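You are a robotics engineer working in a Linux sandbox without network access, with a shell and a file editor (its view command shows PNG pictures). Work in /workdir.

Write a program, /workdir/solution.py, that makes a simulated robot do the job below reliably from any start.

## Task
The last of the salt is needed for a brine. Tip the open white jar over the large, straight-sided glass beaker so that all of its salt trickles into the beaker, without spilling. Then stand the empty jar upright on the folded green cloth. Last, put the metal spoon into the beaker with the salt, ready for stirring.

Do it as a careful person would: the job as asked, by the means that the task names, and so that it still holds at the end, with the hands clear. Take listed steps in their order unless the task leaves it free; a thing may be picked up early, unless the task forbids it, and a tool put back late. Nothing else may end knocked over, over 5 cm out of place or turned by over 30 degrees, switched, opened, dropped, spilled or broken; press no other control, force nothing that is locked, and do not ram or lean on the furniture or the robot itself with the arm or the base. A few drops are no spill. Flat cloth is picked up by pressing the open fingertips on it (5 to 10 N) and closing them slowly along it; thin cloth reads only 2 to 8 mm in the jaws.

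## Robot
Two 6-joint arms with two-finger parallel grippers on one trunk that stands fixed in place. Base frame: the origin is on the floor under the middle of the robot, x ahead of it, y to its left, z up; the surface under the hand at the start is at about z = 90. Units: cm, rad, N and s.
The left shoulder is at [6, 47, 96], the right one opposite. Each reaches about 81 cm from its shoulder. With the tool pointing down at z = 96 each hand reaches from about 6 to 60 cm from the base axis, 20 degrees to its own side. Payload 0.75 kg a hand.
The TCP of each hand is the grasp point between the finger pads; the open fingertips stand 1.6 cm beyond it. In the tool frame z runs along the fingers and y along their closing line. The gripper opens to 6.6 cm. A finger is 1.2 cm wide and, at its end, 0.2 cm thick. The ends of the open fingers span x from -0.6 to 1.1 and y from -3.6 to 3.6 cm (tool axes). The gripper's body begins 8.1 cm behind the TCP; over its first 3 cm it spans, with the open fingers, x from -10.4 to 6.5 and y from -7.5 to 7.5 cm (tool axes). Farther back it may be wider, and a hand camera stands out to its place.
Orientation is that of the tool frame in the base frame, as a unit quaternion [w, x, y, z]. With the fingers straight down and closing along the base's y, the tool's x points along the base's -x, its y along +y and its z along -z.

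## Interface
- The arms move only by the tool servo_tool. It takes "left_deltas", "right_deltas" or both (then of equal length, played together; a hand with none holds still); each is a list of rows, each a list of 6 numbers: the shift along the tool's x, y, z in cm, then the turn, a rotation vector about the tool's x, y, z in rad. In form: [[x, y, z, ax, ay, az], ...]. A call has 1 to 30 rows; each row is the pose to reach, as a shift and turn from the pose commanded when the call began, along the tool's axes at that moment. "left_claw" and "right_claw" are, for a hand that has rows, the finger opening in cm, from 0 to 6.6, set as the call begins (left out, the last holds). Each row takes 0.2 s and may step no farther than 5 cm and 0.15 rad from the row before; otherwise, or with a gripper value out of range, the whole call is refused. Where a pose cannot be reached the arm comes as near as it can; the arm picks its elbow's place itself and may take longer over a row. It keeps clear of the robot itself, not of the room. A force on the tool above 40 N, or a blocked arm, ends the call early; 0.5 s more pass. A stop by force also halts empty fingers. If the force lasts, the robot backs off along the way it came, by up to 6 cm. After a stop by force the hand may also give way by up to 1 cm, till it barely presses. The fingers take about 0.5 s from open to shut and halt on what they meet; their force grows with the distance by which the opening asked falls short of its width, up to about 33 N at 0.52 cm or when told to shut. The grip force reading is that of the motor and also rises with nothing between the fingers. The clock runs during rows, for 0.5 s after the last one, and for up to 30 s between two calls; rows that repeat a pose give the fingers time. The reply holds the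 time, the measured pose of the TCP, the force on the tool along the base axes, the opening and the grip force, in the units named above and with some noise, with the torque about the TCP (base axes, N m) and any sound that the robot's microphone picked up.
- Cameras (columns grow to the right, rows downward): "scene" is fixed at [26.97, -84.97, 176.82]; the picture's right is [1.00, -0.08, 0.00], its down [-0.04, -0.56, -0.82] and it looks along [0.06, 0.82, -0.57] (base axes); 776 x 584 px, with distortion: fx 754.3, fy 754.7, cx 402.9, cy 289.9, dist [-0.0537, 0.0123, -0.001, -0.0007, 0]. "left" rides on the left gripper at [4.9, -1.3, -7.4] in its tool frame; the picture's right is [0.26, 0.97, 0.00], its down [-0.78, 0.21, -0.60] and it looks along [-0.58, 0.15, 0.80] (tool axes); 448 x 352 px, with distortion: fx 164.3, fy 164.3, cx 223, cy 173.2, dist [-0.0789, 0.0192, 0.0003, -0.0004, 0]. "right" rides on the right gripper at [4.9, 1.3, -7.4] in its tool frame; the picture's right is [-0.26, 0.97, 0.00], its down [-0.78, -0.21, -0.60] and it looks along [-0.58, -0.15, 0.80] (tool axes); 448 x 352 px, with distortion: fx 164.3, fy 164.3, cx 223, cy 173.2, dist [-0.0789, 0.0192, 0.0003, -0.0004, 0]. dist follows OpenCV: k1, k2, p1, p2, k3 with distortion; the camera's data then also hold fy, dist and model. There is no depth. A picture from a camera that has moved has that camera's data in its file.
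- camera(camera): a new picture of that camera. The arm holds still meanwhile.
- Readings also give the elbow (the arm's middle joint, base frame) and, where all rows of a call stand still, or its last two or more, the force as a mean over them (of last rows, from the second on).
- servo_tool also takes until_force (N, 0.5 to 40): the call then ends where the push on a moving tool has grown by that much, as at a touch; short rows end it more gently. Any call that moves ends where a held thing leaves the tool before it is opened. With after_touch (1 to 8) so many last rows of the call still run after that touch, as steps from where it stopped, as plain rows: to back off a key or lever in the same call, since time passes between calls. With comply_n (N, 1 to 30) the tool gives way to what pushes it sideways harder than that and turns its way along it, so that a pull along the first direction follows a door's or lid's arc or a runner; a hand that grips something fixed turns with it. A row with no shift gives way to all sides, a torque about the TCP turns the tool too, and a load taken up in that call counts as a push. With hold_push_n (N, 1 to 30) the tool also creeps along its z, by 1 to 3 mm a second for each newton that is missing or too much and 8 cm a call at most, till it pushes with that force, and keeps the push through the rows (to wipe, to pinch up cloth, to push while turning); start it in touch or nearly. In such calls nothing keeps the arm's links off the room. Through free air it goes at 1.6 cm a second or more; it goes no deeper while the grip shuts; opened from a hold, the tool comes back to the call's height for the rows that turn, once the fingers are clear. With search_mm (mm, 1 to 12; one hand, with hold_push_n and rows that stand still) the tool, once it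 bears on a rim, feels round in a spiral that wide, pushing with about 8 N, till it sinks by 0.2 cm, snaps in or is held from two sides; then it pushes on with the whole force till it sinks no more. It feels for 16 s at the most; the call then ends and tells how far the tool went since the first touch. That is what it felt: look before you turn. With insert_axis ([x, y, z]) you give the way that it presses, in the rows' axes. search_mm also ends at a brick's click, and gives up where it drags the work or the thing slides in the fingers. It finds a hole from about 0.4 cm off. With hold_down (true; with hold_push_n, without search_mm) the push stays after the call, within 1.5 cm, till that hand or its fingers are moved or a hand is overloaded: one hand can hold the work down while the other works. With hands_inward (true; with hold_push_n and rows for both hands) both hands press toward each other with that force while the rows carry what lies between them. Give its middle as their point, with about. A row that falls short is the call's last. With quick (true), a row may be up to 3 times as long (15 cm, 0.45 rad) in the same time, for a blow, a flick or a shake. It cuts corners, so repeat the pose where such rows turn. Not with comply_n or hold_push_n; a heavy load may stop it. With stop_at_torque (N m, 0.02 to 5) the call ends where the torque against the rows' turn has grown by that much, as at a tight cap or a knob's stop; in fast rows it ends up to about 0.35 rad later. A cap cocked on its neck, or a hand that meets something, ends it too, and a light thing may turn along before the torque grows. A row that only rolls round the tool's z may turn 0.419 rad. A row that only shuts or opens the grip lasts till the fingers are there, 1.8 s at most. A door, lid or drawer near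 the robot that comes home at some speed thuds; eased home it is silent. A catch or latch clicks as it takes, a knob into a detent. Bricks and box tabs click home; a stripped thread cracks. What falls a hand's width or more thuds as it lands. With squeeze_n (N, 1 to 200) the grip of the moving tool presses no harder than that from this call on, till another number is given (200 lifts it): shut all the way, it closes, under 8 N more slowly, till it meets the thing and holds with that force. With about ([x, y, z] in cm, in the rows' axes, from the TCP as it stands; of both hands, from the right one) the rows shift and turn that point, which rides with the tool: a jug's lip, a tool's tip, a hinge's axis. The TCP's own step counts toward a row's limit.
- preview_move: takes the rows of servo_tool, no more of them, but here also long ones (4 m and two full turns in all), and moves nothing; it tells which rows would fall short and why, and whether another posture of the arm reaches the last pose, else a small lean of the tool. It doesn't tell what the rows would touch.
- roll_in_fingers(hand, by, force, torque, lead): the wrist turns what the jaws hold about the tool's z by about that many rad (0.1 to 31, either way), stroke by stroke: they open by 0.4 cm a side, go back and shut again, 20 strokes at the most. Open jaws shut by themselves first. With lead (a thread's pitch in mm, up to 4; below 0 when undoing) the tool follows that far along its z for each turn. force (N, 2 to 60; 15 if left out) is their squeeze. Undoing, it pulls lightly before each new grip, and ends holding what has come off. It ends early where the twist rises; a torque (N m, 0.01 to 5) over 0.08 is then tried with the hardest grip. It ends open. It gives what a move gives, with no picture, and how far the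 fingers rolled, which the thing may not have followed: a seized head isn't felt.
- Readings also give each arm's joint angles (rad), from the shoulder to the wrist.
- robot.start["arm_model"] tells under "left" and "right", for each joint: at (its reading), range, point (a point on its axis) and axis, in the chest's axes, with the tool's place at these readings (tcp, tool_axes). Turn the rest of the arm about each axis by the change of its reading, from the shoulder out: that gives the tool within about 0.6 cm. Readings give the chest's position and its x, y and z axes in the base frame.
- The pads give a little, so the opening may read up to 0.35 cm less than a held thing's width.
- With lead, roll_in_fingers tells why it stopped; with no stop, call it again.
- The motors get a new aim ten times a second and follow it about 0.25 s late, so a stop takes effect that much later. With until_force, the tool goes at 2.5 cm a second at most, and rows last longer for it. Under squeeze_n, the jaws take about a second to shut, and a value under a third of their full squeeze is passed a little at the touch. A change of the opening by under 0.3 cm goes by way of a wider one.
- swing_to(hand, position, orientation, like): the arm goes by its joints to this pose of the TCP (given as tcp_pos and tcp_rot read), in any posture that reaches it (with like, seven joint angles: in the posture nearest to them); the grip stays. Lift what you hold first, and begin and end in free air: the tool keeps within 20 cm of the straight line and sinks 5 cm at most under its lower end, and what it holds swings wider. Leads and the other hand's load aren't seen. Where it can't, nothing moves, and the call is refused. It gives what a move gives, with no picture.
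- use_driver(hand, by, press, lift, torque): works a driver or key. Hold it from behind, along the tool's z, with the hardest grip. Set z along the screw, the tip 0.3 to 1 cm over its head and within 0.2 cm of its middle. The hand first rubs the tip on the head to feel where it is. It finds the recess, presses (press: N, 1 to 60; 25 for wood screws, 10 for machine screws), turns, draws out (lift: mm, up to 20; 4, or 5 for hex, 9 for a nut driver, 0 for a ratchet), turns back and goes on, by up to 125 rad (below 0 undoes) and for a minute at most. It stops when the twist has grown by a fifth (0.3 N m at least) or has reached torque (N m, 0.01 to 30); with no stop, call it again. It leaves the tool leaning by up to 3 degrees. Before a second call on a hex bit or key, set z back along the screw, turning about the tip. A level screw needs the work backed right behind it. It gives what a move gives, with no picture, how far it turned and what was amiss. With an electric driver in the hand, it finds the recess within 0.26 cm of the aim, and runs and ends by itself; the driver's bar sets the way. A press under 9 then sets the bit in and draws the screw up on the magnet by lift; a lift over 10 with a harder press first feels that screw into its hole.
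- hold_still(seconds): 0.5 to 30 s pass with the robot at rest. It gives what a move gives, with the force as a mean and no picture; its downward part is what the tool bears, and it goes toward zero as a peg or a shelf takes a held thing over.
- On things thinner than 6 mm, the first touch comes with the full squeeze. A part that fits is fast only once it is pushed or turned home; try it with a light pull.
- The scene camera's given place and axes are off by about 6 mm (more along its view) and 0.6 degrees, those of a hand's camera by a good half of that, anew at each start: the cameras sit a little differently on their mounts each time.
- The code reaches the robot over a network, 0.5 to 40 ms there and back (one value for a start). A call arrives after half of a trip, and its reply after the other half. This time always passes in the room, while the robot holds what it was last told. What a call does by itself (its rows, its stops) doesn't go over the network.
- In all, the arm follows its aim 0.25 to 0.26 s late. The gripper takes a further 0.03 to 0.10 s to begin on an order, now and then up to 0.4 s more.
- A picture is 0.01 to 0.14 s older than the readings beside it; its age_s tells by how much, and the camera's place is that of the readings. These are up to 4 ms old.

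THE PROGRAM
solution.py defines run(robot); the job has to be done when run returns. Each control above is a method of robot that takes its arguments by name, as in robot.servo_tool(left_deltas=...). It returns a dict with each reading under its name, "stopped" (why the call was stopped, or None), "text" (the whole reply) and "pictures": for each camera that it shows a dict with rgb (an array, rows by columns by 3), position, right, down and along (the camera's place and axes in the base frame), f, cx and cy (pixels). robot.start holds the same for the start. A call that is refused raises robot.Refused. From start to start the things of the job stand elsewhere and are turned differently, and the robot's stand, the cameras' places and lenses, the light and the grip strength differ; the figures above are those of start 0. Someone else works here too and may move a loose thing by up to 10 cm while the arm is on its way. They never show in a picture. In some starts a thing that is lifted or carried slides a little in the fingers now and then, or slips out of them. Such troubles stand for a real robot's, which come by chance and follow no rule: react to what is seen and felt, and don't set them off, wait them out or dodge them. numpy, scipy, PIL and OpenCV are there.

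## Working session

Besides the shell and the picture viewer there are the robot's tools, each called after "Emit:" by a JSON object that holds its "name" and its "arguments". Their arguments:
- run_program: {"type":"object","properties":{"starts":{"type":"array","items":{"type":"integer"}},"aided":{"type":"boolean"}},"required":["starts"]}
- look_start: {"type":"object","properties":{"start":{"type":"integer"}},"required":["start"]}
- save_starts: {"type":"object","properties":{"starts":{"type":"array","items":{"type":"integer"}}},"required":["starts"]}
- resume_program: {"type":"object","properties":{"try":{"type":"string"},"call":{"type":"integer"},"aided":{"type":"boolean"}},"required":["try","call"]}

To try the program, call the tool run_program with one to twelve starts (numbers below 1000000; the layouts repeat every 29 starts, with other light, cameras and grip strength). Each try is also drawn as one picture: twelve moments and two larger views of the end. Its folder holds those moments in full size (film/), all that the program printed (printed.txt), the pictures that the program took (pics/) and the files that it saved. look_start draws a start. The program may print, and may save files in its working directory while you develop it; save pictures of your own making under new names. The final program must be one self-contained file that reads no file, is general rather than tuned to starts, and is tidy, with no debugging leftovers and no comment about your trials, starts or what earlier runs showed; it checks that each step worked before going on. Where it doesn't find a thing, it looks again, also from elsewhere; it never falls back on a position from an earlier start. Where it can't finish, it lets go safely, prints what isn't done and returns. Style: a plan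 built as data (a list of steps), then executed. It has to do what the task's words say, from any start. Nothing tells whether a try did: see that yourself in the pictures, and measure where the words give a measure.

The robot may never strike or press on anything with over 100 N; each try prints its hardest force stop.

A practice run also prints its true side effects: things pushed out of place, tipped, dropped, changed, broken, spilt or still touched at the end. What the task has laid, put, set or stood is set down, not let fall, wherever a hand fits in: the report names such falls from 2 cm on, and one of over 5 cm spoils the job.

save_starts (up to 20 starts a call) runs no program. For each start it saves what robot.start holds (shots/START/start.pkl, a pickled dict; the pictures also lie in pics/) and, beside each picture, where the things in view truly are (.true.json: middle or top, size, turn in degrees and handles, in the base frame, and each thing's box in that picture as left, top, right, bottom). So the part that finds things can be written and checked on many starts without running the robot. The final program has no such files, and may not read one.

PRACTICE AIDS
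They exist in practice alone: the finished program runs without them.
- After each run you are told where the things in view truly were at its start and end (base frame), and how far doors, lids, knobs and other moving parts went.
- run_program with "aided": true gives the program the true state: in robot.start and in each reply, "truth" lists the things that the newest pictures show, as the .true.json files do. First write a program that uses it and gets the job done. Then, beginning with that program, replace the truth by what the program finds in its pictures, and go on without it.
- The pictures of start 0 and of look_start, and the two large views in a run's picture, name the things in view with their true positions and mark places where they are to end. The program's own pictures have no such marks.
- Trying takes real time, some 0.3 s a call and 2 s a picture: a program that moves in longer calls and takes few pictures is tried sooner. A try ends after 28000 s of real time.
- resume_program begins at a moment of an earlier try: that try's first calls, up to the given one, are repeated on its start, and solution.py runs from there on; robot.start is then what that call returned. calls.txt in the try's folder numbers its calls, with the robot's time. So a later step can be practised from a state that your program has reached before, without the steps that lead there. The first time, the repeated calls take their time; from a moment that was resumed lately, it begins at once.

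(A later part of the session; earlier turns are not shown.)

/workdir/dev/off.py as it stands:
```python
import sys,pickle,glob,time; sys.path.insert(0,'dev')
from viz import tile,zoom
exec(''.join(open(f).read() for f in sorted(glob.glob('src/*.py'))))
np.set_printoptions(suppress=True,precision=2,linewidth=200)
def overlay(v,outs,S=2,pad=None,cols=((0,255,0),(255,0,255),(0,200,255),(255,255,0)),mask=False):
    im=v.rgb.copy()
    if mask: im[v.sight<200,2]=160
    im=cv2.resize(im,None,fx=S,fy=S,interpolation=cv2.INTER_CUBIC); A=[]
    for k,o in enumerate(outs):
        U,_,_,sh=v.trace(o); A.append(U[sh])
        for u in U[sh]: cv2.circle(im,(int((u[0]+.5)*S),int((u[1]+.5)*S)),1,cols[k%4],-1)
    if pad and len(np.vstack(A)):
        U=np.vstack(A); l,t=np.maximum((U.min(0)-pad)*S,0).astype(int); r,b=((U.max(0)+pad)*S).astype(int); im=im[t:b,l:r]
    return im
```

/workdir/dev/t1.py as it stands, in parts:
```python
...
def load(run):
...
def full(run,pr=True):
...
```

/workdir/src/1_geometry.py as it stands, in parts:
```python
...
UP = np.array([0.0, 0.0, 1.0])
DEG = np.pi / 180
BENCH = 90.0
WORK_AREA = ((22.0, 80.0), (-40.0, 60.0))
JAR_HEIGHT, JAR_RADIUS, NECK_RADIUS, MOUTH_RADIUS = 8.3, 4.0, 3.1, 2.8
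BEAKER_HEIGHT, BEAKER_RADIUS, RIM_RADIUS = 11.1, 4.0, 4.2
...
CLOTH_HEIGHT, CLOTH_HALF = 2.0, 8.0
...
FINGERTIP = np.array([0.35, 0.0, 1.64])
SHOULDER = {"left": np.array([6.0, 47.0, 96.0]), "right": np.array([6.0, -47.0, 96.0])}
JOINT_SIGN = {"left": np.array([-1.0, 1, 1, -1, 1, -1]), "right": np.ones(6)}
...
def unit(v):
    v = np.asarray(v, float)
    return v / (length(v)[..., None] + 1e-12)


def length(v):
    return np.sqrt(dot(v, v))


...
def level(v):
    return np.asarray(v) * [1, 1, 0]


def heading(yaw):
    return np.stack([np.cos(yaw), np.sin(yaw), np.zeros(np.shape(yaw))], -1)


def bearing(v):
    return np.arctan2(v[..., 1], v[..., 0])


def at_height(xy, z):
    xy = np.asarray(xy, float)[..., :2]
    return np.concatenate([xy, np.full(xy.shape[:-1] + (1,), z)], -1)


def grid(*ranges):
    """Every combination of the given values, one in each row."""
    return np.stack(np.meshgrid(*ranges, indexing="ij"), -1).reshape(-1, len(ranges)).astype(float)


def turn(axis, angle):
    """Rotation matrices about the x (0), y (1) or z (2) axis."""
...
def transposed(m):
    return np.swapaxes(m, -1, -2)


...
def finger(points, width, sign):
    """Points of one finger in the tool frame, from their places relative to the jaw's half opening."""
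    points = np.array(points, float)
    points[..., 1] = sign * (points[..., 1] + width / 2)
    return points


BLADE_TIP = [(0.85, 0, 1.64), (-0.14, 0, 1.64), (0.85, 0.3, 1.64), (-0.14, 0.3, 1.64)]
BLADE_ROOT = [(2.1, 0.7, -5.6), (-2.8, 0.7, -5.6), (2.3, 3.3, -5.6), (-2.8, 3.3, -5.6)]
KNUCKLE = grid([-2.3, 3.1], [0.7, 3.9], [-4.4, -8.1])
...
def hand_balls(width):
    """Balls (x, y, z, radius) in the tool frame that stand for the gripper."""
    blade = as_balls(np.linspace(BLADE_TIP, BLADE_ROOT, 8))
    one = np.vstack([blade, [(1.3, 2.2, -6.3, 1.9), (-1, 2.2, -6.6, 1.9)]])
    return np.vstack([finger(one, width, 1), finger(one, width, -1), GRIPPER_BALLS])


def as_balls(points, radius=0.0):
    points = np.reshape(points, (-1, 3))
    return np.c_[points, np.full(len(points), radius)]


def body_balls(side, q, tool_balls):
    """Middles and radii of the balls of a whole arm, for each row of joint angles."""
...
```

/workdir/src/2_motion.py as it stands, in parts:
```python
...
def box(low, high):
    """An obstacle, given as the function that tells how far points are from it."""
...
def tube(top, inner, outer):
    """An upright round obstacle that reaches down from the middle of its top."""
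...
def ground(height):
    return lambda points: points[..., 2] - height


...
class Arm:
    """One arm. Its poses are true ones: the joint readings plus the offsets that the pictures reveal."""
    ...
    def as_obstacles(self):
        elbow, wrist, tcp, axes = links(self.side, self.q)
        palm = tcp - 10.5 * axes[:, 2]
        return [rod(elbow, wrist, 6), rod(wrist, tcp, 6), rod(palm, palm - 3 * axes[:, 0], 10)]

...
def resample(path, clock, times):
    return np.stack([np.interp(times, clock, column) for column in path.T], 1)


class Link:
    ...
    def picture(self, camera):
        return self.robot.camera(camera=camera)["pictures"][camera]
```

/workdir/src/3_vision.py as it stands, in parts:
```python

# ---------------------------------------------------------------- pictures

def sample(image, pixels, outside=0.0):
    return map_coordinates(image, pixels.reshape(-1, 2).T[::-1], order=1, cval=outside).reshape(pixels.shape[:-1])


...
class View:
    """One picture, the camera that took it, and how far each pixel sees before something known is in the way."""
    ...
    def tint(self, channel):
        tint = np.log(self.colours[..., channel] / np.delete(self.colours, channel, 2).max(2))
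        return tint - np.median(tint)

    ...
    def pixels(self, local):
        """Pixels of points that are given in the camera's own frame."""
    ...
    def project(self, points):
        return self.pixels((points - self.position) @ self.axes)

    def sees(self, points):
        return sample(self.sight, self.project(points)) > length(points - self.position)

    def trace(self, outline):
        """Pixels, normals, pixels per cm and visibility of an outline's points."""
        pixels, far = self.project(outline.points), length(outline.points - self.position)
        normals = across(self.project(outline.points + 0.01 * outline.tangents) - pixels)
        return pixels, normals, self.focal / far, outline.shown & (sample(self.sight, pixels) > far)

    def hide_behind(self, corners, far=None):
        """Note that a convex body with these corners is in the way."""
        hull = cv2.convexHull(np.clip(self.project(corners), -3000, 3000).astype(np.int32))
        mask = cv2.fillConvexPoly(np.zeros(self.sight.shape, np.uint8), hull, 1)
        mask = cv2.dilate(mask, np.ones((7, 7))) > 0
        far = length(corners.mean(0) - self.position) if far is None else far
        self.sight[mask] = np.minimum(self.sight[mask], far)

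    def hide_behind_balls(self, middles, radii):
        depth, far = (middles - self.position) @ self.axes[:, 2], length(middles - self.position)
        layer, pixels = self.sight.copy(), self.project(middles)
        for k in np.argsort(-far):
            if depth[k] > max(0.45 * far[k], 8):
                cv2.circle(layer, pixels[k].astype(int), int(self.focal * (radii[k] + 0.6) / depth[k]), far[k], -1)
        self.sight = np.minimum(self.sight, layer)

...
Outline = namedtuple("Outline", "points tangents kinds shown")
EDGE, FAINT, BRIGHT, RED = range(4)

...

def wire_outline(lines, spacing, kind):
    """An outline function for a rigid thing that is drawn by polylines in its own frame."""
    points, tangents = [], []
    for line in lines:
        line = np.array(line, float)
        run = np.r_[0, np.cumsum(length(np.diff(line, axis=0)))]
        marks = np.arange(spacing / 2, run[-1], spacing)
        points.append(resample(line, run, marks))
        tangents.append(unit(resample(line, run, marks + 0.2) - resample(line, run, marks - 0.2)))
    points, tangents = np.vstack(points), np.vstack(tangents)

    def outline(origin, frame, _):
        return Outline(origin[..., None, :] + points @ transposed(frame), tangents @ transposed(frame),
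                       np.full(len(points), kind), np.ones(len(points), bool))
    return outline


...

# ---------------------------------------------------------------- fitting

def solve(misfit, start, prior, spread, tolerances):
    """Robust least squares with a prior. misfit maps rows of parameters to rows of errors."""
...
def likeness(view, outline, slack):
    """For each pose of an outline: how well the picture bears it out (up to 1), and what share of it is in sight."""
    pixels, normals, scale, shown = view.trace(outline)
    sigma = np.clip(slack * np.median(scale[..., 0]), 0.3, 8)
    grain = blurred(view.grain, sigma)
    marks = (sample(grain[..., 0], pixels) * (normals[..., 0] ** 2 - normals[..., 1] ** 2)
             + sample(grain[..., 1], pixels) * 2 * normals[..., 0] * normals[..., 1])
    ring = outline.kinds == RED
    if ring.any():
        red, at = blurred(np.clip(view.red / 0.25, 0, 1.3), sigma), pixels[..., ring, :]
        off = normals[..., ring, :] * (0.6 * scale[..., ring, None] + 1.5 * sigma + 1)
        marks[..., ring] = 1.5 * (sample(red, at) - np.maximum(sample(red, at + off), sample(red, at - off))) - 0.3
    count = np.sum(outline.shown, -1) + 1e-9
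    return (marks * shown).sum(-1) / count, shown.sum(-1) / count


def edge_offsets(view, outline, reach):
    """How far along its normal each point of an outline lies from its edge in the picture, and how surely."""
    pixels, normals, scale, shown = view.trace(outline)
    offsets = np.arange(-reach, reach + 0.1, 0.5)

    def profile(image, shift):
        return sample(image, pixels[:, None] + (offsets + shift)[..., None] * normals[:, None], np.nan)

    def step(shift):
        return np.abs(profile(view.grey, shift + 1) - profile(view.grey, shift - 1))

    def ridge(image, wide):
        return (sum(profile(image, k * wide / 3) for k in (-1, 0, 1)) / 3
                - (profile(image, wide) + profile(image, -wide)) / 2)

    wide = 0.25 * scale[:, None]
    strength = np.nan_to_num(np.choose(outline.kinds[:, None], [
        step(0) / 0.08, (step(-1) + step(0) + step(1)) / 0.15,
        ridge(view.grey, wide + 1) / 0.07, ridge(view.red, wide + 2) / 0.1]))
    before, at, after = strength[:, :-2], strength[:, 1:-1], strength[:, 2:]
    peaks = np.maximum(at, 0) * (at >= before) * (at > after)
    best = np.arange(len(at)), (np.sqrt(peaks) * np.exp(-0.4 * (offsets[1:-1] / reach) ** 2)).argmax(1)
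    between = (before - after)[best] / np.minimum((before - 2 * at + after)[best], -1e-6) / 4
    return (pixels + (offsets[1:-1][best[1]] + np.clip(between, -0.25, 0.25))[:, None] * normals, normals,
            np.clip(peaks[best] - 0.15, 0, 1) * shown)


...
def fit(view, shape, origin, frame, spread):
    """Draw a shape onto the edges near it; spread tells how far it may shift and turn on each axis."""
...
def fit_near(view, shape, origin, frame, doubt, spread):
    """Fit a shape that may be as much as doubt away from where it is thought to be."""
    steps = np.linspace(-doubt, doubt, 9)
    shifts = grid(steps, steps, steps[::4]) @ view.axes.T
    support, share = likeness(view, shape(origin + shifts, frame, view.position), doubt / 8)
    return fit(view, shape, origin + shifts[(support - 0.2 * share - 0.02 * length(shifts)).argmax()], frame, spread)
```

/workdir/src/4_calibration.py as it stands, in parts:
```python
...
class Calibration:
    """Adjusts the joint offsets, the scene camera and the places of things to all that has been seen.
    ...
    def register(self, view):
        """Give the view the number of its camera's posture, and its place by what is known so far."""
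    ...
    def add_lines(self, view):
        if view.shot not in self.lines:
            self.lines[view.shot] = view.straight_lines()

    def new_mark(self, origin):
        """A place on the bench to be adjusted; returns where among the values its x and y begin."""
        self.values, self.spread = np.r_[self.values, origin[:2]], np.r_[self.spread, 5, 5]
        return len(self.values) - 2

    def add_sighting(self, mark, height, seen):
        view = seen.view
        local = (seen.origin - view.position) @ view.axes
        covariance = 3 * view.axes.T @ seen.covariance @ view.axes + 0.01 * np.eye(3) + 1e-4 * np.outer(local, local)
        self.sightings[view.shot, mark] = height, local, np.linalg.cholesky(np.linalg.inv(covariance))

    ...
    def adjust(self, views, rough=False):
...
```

```bash
cd /workdir; python3 - <<'E'
s=open('src/3_vision.py').read()
a=s.index("def wire_outline"); b=s.index("# ---------------------------------------------------------------- fitting")
s=s[:a]+'''def wire(line, spacing, kind=EDGE):
    """Evenly spaced points along a polyline, with their tangents and kind."""
    line = np.array(line, float)
    run = np.r_[0, np.cumsum(length(np.diff(line, axis=0)))]
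    marks = np.arange(spacing / 2, run[-1], spacing)
    return (resample(line, run, marks), unit(resample(line, run, marks + 0.2) - resample(line, run, marks - 0.2)),
            np.full(len(marks), kind))


def wire_outline(wires, origin, frame):
    points, tangents, kinds = (np.concatenate(part) for part in zip(*wires))
    return Outline(origin[..., None, :] + points @ transposed(frame), tangents @ transposed(frame),
                   kinds, np.ones(len(kinds), bool))


# The lying spoon's edge as (along it, half width, height). Past its ends there should be no edge.
SPOON_HANDLE = np.array([(-7, 0, 0.2), (-6.8, 0.42, 0.2), (-5, 0.47, 0.2), (-3, 0.44, 0.48), (0, 0.34, 1.0),
                         (1.5, 0.25, 1.2), (2.3, 0.3, 1.2)])
SPOON_BOWL = np.array([(2.4, 0.4, 1.2), (2.9, 0.9, 1.1), (3.7, 1.33, 1.0), (4.6, 1.45, 0.9), (5.6, 1.3, 0.8),
                       (6.5, 0.85, 0.7), (6.9, 0.4, 0.65), (7, 0, 0.65)])
SPOON_WIRES = [wire(np.multiply(line, [1, sign, 1]), spacing, kind) for sign in (1, -1) for line, spacing, kind in [
    (SPOON_HANDLE, 0.6, EDGE), (SPOON_BOWL, 0.35, EDGE),
    ([(-8.5, 0.3, 0), (-11.5, 0.3, 0)], 0.75, BLANK), ([(8.5, 0.3, 0.6), (11.5, 0.3, 0.6)], 0.75, BLANK)]]


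def spoon_outline(origin, frame, _):
    return wire_outline(SPOON_WIRES, origin, frame)


# The balance, from the middle of its foot: the boxes that hold it, and its plainest edges.
BALANCE_BOXES = np.array([[(-6.1, -10.2, 0), (18.3, 10.2, 37.5)], [(-18.3, -10.2, 0), (-12, 10.2, 6.8)],
                          [(-12, -10.2, 0), (-6, 10.2, 9)], [(-9, -9, 23), (0, -3, 38.5)]])
BALANCE_WIRES = [wire(line, 2.5) for line in [
    [(-5.9, -10, 37), (-5.9, 10, 37), (17.6, 10, 37), (17.6, -10, 37), (-5.9, -10, 37)],
    [(-5.5, 10.1, 8.6), (-17.3, 10.1, 4.3), (-17.3, -10.1, 4.3), (-5.5, -10.1, 8.6), (-5.5, 10.1, 8.6)],
    [(-5.2, 9.5, 10), (-5.2, 9.5, 35)]]]
BALANCE_LEFT_WIRES = [wire([(-5, 10, 0), (17, 10, 0)], 2.5), wire([(16.9, 9.7, 7), (16.9, 9.7, 35)], 2.5)]


def balance_outline(origin, frame, eye):
    from_left = eye[1] > np.median(origin[..., 1]) + 15
    return wire_outline(BALANCE_WIRES + (BALANCE_LEFT_WIRES if from_left else []), origin, frame)


'''+s[b:]
s=s.replace("EDGE, FAINT, BRIGHT, RED = range(4)","EDGE, FAINT, BRIGHT, RED, BLANK = range(5)")
s=s.replace('''    count = np.sum(outline.shown, -1) + 1e-9
    return (marks * shown).sum(-1) / count, shown.sum(-1) / count''','''    blank = outline.kinds == BLANK
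    marks[..., blank] = -2.5 * np.maximum(marks[..., blank] - 0.1, 0)
    count = np.sum(outline.shown & ~blank, -1) + 1e-9
    return (marks * shown).sum(-1) / count, (shown & ~blank).sum(-1) / count''')
s=s.replace("ridge(view.red, wide + 2) / 0.1]))","ridge(view.red, wide + 2) / 0.1, 0]))")
s=s.replace('''        hull = cv2.convexHull(np.clip(self.project(corners), -3000, 3000).astype(np.int32))
''','''        pairs = np.array(list(itertools.combinations(corners, 2)))
        local = (np.linspace(pairs[:, 0], pairs[:, 1], 12).reshape(-1, 3) - self.position) @ self.axes
        local = local[local[:, 2] > 0.38 * length(local)]
        if not len(local):
            return
        hull = cv2.convexHull(self.pixels(local).astype(np.int32))
''')
open('src/3_vision.py','w').write(s)
s=open('src/4_calibration.py').read()
s=s.replace("def add_sighting(self, mark, height, seen):","def add_sighting(self, mark, height, vagueness, seen):").replace("+ 0.01 * np.eye(3) + 1e-4 * np.outer(local, local)","+ 1e-4 * np.outer(local, local)\n        covariance += vagueness ** 2 * np.eye(3)")
open('src/4_calibration.py','w').write(s)
E
cat > src/5_things.py <<'E'


# ---------------------------------------------------------------- finding things

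JAR_SKIN = [(3.1, 0), (3.2, 0.8), (3.35, 1.5), (3.55, 2.3), (4, 3.1), (4, 4.3), (4, 5.6), (4, 7), (3.9, 8.3)]
Kind = namedtuple("Kind", "name shape height radius vagueness good step turns area")
BALANCE = Kind("balance", balance_outline, BENCH, 10, 0.4, 0.5, 1.0, 1, ((32, 68), (-58, -12)))
JAR = Kind("jar", jar_outline, BENCH + JAR_HEIGHT, JAR_RADIUS, 0.08, 0.6, 0.6, 1, WORK_AREA)
BEAKER = Kind("beaker", beaker_outline, BENCH + BEAKER_HEIGHT, BEAKER_RADIUS, 0.15, 0.45, 0.6, 1, WORK_AREA)
SPOON = Kind("spoon", spoon_outline, BENCH, 0.5, 0.25, 0.5, 0.75, 48, WORK_AREA)


def drum(top, frame, circles, count=16):
    """Points on circles (radius, depth under the top) round the z axis of a frame."""
    around = heading(np.arange(count) * 2 * np.pi / count)
    return top + np.vstack([radius * around - depth * UP for radius, depth in circles]) @ frame.T


def weight(fits):
    """How much several views together speak for a thing being where they were fitted."""
    return sum(max(seen.quality - 0.3, -0.1) * seen.share for seen in fits)


def fused(fits, height):
    """The place at a known height on which several fits agree best."""
    weights = [np.linalg.inv(3 * seen.covariance + 0.03 * np.eye(3)) for seen in fits] + [np.diag(1e4 * UP)]
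    places = [seen.origin for seen in fits] + [height * UP]
    return np.linalg.solve(sum(weights), sum(w @ place for w, place in zip(weights, places)))


class Thing:
    """Something that is known by its outline: where it is, who holds it, how it was last seen."""

    def __init__(self, kind):
        self.kind, self.name = kind, kind.name
        self.origin, self.frame, self.mark = None, np.eye(3), None
        self.holder, self.in_tool = None, None
        self.seen = []

    @property
    def standing(self):
        return self.mark is not None

    def fits(self, views, origin, frame, doubt):
        spread = np.array([1, 1, 1, 0.008, 0.008, 0.1 if self.kind.turns > 1 else 0.005])
        fits = [fit_near(view, self.kind.shape, origin, frame, doubt, spread) for view in views
                if view.trace(self.kind.shape(origin, frame, view.position))[3].mean() > 0.25]
        return [seen for seen in fits if seen.share > 0.3]

    def proven_by(self, fits):
        return any(seen.quality > self.kind.good + max(0.8 - seen.share, 0) / 2 and seen.share > 0.5 for seen in fits)

    def likely_places(self, views, area, doubt, others):
        """The few poses in an area at which the views together show most of the outline."""
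        step, frames = self.kind.step, turn(2, np.arange(self.kind.turns) * 2 * np.pi / self.kind.turns)
        xs, ys = (np.arange(low, high, step) for low, high in area)
        origins = at_height(grid(xs, ys), self.kind.height)
        total = np.zeros((len(frames), len(origins)))
        for view in views:
            score = np.zeros_like(total)
            wanted = maximum_filter(view.sees(origins).reshape(len(xs), -1), int(8 / step)).ravel()
            wanted &= length(origins - view.position) < view.focal / 2.2
            for k, frame in enumerate(frames if wanted.any() else []):
                points, tangents, kinds, shown = self.kind.shape(origins[wanted], frame, view.position)
                sparse = Outline(points[..., ::2, :], tangents[..., ::2, :], kinds[::2], shown[..., ::2])
                support, share = likeness(view, sparse, step / 3)
                score[k, wanted] = support - 0.15 * share
            wide = 1 + 2 * int(0.6 * doubt / step)
            total += 0.2 * score + maximum_filter(score.reshape(-1, len(xs), len(ys)), (1, wide, wide)).reshape(total.shape)
        for other in others:
            total[:, length(level(origins - other.origin)) < other.kind.radius + self.kind.radius - 0.7] = 0
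        places = []
        while len(places) < 4 and total.max() > 0.05:
            k, i = np.unravel_index(total.argmax(), total.shape)
            places.append((origins[i], frames[k]))
            total[np.ix_(frames[:, :, 0] @ frames[k, :, 0] > 0.9, length(origins - origins[i]) < 2.5)] = 0
        return places

    def locate(self, views, doubt, wanted, others):
        """Fits of the thing: at its old place or, if it isn't there, where it is now."""
        fits = self.fits(views, self.origin, self.frame, doubt) if self.standing else []
        plain = any(seen.quality > self.kind.good + 0.12 and seen.share > 0.7 for seen in fits)
        areas = []
        if self.origin is not None and not plain and (wanted or any(seen.share > 0.6 for seen in fits)):
            areas.append(self.origin[:2, None] + [-13, 13])
        for area in areas + [self.kind.area] * (wanted and not self.standing):
            rivals = [self.fits(views, *place, doubt) for place in self.likely_places(views, area, doubt, others)]
            rival = max(rivals, key=weight, default=[])
            if self.proven_by(rival) and weight(rival) > max(weight(fits), 0.05) + 0.1:
                fits = rival
                break
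        return [seen for seen in fits if seen.quality > self.kind.good - 0.05] if self.proven_by(fits) else []


def find_cloth(views):
    """The middle of the green cloth's top, or None."""
    xs, ys = (np.arange(low - 8, high + 8, 0.5) for low, high in WORK_AREA)
    points = at_height(grid(xs, ys), BENCH + 0.7 * CLOTH_HEIGHT)
    shown = np.array([view.sees(points) & (unit(view.position - points)[:, 2] > 0.3) for view in views])
    green = np.array([sample(view.tint(1), view.project(points)) > 0.2 for view in views])
    votes = (shown * (2.0 * green - 1)).sum(0) / np.maximum(shown.sum(0), 1)
    disc = cv2.getStructuringElement(cv2.MORPH_ELLIPSE, (37, 37))
    cover = cv2.filter2D(votes.reshape(len(xs), -1), -1, disc / disc.sum(), borderType=cv2.BORDER_CONSTANT).ravel()
    if cover.max() < 0.4:
        return None
    return at_height(points[cover > cover.max() - 0.05].mean(0), BENCH + CLOTH_HEIGHT)


class Bench:
    """What the robot knows of the bench. Every look brings all of it up to date."""

    def __init__(self, link, arms):
        self.link, self.arms = link, arms
        self.things = self.balance, self.jar, self.beaker, self.spoon = list(map(Thing, (BALANCE, JAR, BEAKER, SPOON)))
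        self.cloth = None
        views = {camera: View(camera, picture) for camera, picture in link.reply["pictures"].items()}
        self.calibration = Calibration(arms, views)
        self.views = [self.take_in(view) for view in views.values()]

    def snap(self, camera):
        return self.take_in(View(camera, self.link.picture(camera)))

    def take_in(self, view):
        self.calibration.register(view)
        for side, arm in self.arms.items():
            if side == view.camera:
                tcp, axes = arm.pose
                for part, sign in itertools.product((BLADE_TIP + BLADE_ROOT, KNUCKLE), (1, -1)):
                    view.hide_behind(tcp + finger(part, arm.width, sign) @ axes.T, 0)
            else:
                view.hide_behind_balls(*body_balls(side, arm.q, hand_balls(arm.width)))
        if not any(thing.holder and thing.holder.side == view.camera for thing in self.things):
            self.calibration.add_lines(view)
        return view

    def look(self, cameras=("scene", "left", "right"), wanted=(), doubt=0.8, earlier=()):
        """Take pictures and place the things in them; doubt is how far off the calibration may still be."""
        views = self.views = list(earlier) + [self.snap(camera) for camera in cameras]
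        self.calibration.adjust(views, rough=doubt > 1)
        for thing in self.things:
            thing.seen = []
            if thing.holder:
                self.place_held(thing)
            elif thing in wanted or thing.standing and (thing is not self.balance or doubt > 1):
                self.place_standing(thing, doubt, thing in wanted)
            self.hide_behind(thing)
        self.calibration.adjust(views, rough=doubt > 1)
        for thing in self.things:
            if thing.standing:
                thing.origin = at_height(self.calibration.values[thing.mark:], thing.kind.height)
        self.cloth = find_cloth(views)

    def place_standing(self, thing, doubt, wanted):
        others = [other for other in self.things[:self.things.index(thing)] if other.standing]
        thing.seen = thing.locate(self.views, doubt, wanted, others)
        if thing.seen:
            origin = fused(thing.seen, thing.kind.height)
            if not thing.standing or length(origin - thing.origin) > 1.5 * doubt:
                thing.origin, thing.mark = origin, self.calibration.new_mark(origin)
            if thing.kind.turns > 1:
                thing.frame = turn(2, bearing(sum(seen.frame[:, 0] * weight([seen]) for seen in thing.seen)))
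            for seen in thing.seen:
                self.calibration.add_sighting(thing.mark, thing.kind.height, thing.kind.vagueness, seen)

    def place_held(self, thing):
        """See how a held thing sits now: it may have slid, or swung about the fingertips."""
        (tcp, axes), (origin, frame) = thing.holder.pose, thing.in_tool
        own = [view for view in self.views if view.camera == thing.holder.side]
        if own:
            for shift, swing in ((1.5, 0.45), (0.4, 0.08)):
                moves = grid(np.linspace(-shift, shift, 9), [0], np.linspace(-shift, shift, 9),
                             np.linspace(-swing, swing, 15))
                swings = turn(1, moves[:, 3])
                origins, frames = FINGERTIP + moves[:, :3] + swings @ (origin - FINGERTIP), swings @ frame
                score = -0.02 * length(moves * [1, 1, 1, 4])
                for view in self.views:
                    outline = thing.kind.shape(tcp + origins @ axes.T, axes @ frames, view.position)
                    support, share = likeness(view, outline, shift / 10 if view in own else 0.3)
                    score += (support - 0.15 * share) * (1 if view in own else 0.5)
                origin, frame = origins[score.argmax()], frames[score.argmax()]
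            seen = fit(own[0], thing.kind.shape, tcp + axes @ origin, axes @ frame, np.repeat([0.3, 0.04], 3))
            if seen.quality > thing.kind.good - 0.1 and seen.share > 0.35:
                thing.seen, thing.in_tool = [seen], ((seen.origin - tcp) @ axes, axes.T @ seen.frame)
        thing.origin, thing.frame = tcp + axes @ thing.in_tool[0], axes @ thing.in_tool[1]
        thing.holder.load = load_balls(thing.kind, *thing.in_tool)

    def hide_behind(self, thing):
        for view in self.views:
            if thing is self.balance and thing.standing:
                for low, high in BALANCE_BOXES[:3]:
                    view.hide_behind(thing.origin + grid(*zip(low, high)))
            if thing is self.jar and (thing.standing or thing.holder):
                view.hide_behind(drum(thing.origin, thing.frame, JAR_SKIN[::4], 10))

    def obstacles(self, arm, floor=BENCH + CLOTH_HEIGHT, without=()):
        """All that an arm has to keep off; flat things are covered by the floor."""
        found = [ground(floor), box((-60, 60, 102), (150, 90, 250)), box((62, -90, 138), (150, 90, 250))]
        for other in self.arms.values():
            if other is not arm and other not in without:
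                found += other.as_obstacles()
        if self.balance.standing:
            found += [box(*(self.balance.origin + corners)) for corners in BALANCE_BOXES]
        else:
            found.append(box((30, -90, 0), (150, -10, 130)))
        for thing, inner, outer in ((self.jar, -9, JAR_RADIUS), (self.beaker, BEAKER_RADIUS - 0.2, RIM_RADIUS + 0.3)):
            if thing.standing and thing not in without:
                found.append(tube(thing.origin, inner, outer))
            elif not thing.standing and not thing.holder:
                found.append(ground(thing.kind.height))
        return found


def load_balls(kind, origin, frame):
    """Balls that stand for a held jar or spoon."""
    if kind is JAR:
        return as_balls(drum(origin, frame, JAR_SKIN))
    edge = np.vstack([SPOON_HANDLE, SPOON_BOWL])
    return as_balls(origin + np.vstack([edge, edge * [1, -1, 1], [(4.8, 0, 0)]]) @ frame.T)
E
cat > dev/t4.py <<'E'
exec(open('dev/off.py').read())
class L: pass
_fits=Thing.fits
def fits(self,views,origin,frame,doubt):
    f=_fits(self,views,origin,frame,doubt); n=[k for k in T if k.endswith(self.name) and 'plastic' not in k][0]
    print('    ',self.name,(origin[:2]-T[n]['centre'][:2]).round(1),round((bearing(frame[:,0])/DEG-T[n]['yaw']+180)%360-180) if 'spoon' in n else '',round(weight(f),2),' '.join(f'{x.view.shot}:{x.quality:.2f}/{x.share:.1f}' for x in f)); return f
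Thing.fits=fits
for run in sys.argv[1:]:
    log=pickle.load(open(run+'/log.pkl','rb')); link=L(); A={s:Arm(link,s) for s in SHOULDER}; T={t['name']:t for e in log for t in e['truth']}
    def st(e): link.reply={**{s+'_joint angles':np.insert(e['q'][s]*JOINT_SIGN[s],2,0) for s in A},**{s+'_width':e['w'][s] for s in A}}
    it=iter(log[3:])
    def pic(c): e=next(it); st(e); return e['pic']
    link.picture=pic; st(log[0]); link.reply['pictures']={e['cam']:e['pic'] for e in log[:3]}
    t=time.time(); B=Bench(link,A); B.look(['left']*3,B.things[:3],1.5,B.views); print(run,time.time()-t,B.cloth-T['folded cleaning cloth']['centre'])
    B.look(['right','right','scene'],[B.spoon],1.5); print(time.time()-t,[(th.origin[:2]-T[n]['centre'][:2]) for th,n in zip(B.things,['analytical balance','salt jar','large beaker','sample spoon']) if th.standing])
E
python3 dev/t4.py runs/007_start6 runs/007_start9 runs/007_start11
```

```text
     balance [-0.8  0. ]  0.95 0:0.87/0.7 4:0.83/0.5 5:0.59/1.0
     balance [ 0.2 -3. ]  0.92 0:0.80/0.7 4:0.83/0.5 5:0.60/1.0
     balance [ 0.2 -6. ]  0.56 0:0.34/0.5 4:0.81/0.4 5:0.62/1.0
     balance [0.2 3. ]  0.7 0:0.78/0.7 4:0.45/0.6 5:0.58/1.0
     jar [ 0.2 -0.6]  2.13 0:1.12/1.0 3:0.68/1.0 4:0.85/1.0 5:0.76/0.8
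     beaker [-0.2 -0.2]  0.73 0:0.68/1.0 4:0.36/1.0 5:0.59/1.0
     beaker [-5.  7.]  0.04 0:0.48/1.0 4:0.20/1.0 5:0.25/0.9
     beaker [-20.6  -0.8]  0.31 0:0.53/1.0 3:0.47/0.6 4:0.35/0.9 5:0.16/0.7
     beaker [-12.2  -0.8]  -0.0 0:0.20/1.0 3:0.33/0.4 4:0.43/0.8 5:0.27/0.9
runs/007_start6 3.924124240875244 [-0.15 -0.61  1.  ]
     balance [-0.1 -0.4]  0.46 0:0.78/1.0
     jar [ 0.  -0.5]  0.39 6:1.09/0.5
     beaker [-0.1 -0.4]  0.95 6:0.55/1.0 7:0.69/1.0 0:0.64/0.9
     spoon [ 5.7 55.2] -144 0.71 7:0.68/0.7 0:0.73/1.0
     spoon [-0.3 39.4] 59 0.68 6:0.61/1.0 0:0.67/1.0
     spoon [-0.3 39.4] -121 0.77 6:0.57/1.0 7:0.49/0.3 0:0.73/1.0
     spoon [ 2.  37.9] 52 0.65 6:0.59/1.0 7:0.36/0.4 0:0.64/1.0
14.383359670639038 [array([ 0.03, -0.07]), array([ 0.  , -0.44]), array([-0.11, -0.22]), array([-0.41, 39.55])]
     balance [0.2 0. ]  1.45 0:0.87/1.0 2:0.79/0.4 4:0.83/0.7 5:0.67/0.9
     balance [ 0.2 -3. ]  1.39 0:0.88/1.0 2:0.70/0.4 4:0.81/0.7 5:0.66/0.9
     balance [-2.8  1. ]  1.12 0:0.72/1.0 2:0.65/0.3 4:0.77/0.7 5:0.60/0.9
     balance [-5.8  0. ]  0.31 0:0.40/1.0 4:0.42/0.6 5:0.46/0.9
     jar [-0.2  0. ]  1.43 0:1.08/1.0 1:0.95/1.0
     jar [-4.4 10.8]  -0.08 1:0.22/1.0
     jar [-4.4  7.8]  -0.1 1:0.18/1.0
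     beaker [-0.4 -0.1]  0.59 0:0.50/1.0 4:0.37/1.0 5:0.68/0.8
     beaker [-7.6 32.3]  0.16 0:0.37/1.0 1:-0.09/0.3 3:0.44/1.0 4:0.28/0.5
     beaker [-3.4 19.7]  -0.01 0:0.31/1.0 3:0.27/1.0 4:0.30/1.0
     beaker [-19.6 -34.9]  0.0 0:0.23/0.6 2:0.36/1.0 4:0.25/0.4
runs/007_start9 3.7457432746887207 [-1.1  0.4  1. ]
     balance [-0.4  0.5]  0.49 6:0.67/0.3 0:0.81/0.7
     jar [-0.7  0.5]  0.49 6:0.37/1.0 0:1.12/0.5
     jar [0.1 0.1]  0.51 6:0.38/1.0 0:1.13/0.5
     jar [-1.7  1.9]  0.51 6:0.38/1.0 0:1.13/0.5
     beaker [-0.6  0.7]  0.73 6:0.57/0.6 7:0.66/1.0 0:0.50/1.0
     spoon [15.6 22.6] -151 0.78 6:0.64/1.0 7:0.74/1.0
     spoon [20.8 40.6] 29 1.22 6:0.77/1.0 7:0.73/1.0 0:0.72/0.7
     spoon [20.1 41.3] -136 1.17 6:0.85/1.0 7:0.78/1.0 0:0.43/1.0
     spoon [14.1 23.3] 36 0.72 6:0.66/1.0 7:0.70/1.0 0:0.18/0.3
13.202093601226807 [array([ 0.3 , -0.09]), array([0.04, 0.39]), array([0.39, 0.1 ]), array([20.99, 40.73])]
     balance [-0.8 -1. ]  0.89 0:0.71/0.8 4:0.89/0.4 5:0.61/1.0
     balance [-4.8 -1. ]  0.37 0:0.40/0.8 4:0.60/0.4 5:0.47/0.9
     balance [-0.8  2. ]  0.92 0:0.75/0.8 4:0.89/0.4 5:0.60/1.0
     balance [-0.8 -4. ]  0.56 0:0.39/0.7 4:0.77/0.4 5:0.63/1.0
     jar [0.  0.3]  1.99 0:1.03/1.0 3:0.70/0.6 4:0.85/1.0 5:0.75/1.0
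     jar [ 19.2 -15.3]  -0.11 0:0.28/0.4 5:0.19/1.0
     beaker [0.1 0. ]  0.64 0:0.64/1.0 4:0.40/0.7 5:0.53/1.0
     beaker [-4.1  7.2]  0.12 0:0.52/1.0 4:0.19/0.9 5:0.29/1.0
     beaker [-23.9   2.4]  0.2 0:0.50/1.0 4:0.38/0.8 5:0.14/0.7
     beaker [-16.1  34.2]  -0.1 0:0.27/1.0 3:0.06/0.8 4:0.31/0.8
runs/007_start11 3.3206794261932373 [-0.61 -0.04  1.  ]
     balance [-0.3  0. ]  0.6 7:0.77/0.3 0:0.77/0.9
     jar [-0.3  0. ]  0.89 6:1.07/0.7 0:0.85/0.6
     beaker [-0.2 -0. ]  0.84 6:0.57/1.0 7:0.65/1.0 0:0.68/0.6
     spoon [12.  54.6] 158 1.19 6:0.77/0.7 7:0.88/1.0 0:0.58/1.0
     spoon [12.  54.6] -38 1.07 6:0.65/0.9 7:0.75/1.0 0:0.61/1.0
     spoon [ 9.8 56.2] 150 1.07 6:0.85/0.5 7:0.87/1.0 0:0.52/1.0
     spoon [10.5 56.9] -38 1.14 6:0.66/0.8 7:0.81/1.0 0:0.64/1.0
12.766570091247559 [array([ 0.14, -0.45]), array([-0.06, -0.29]), array([ 0.12, -0.39]), array([11.62, 54.25])]
```

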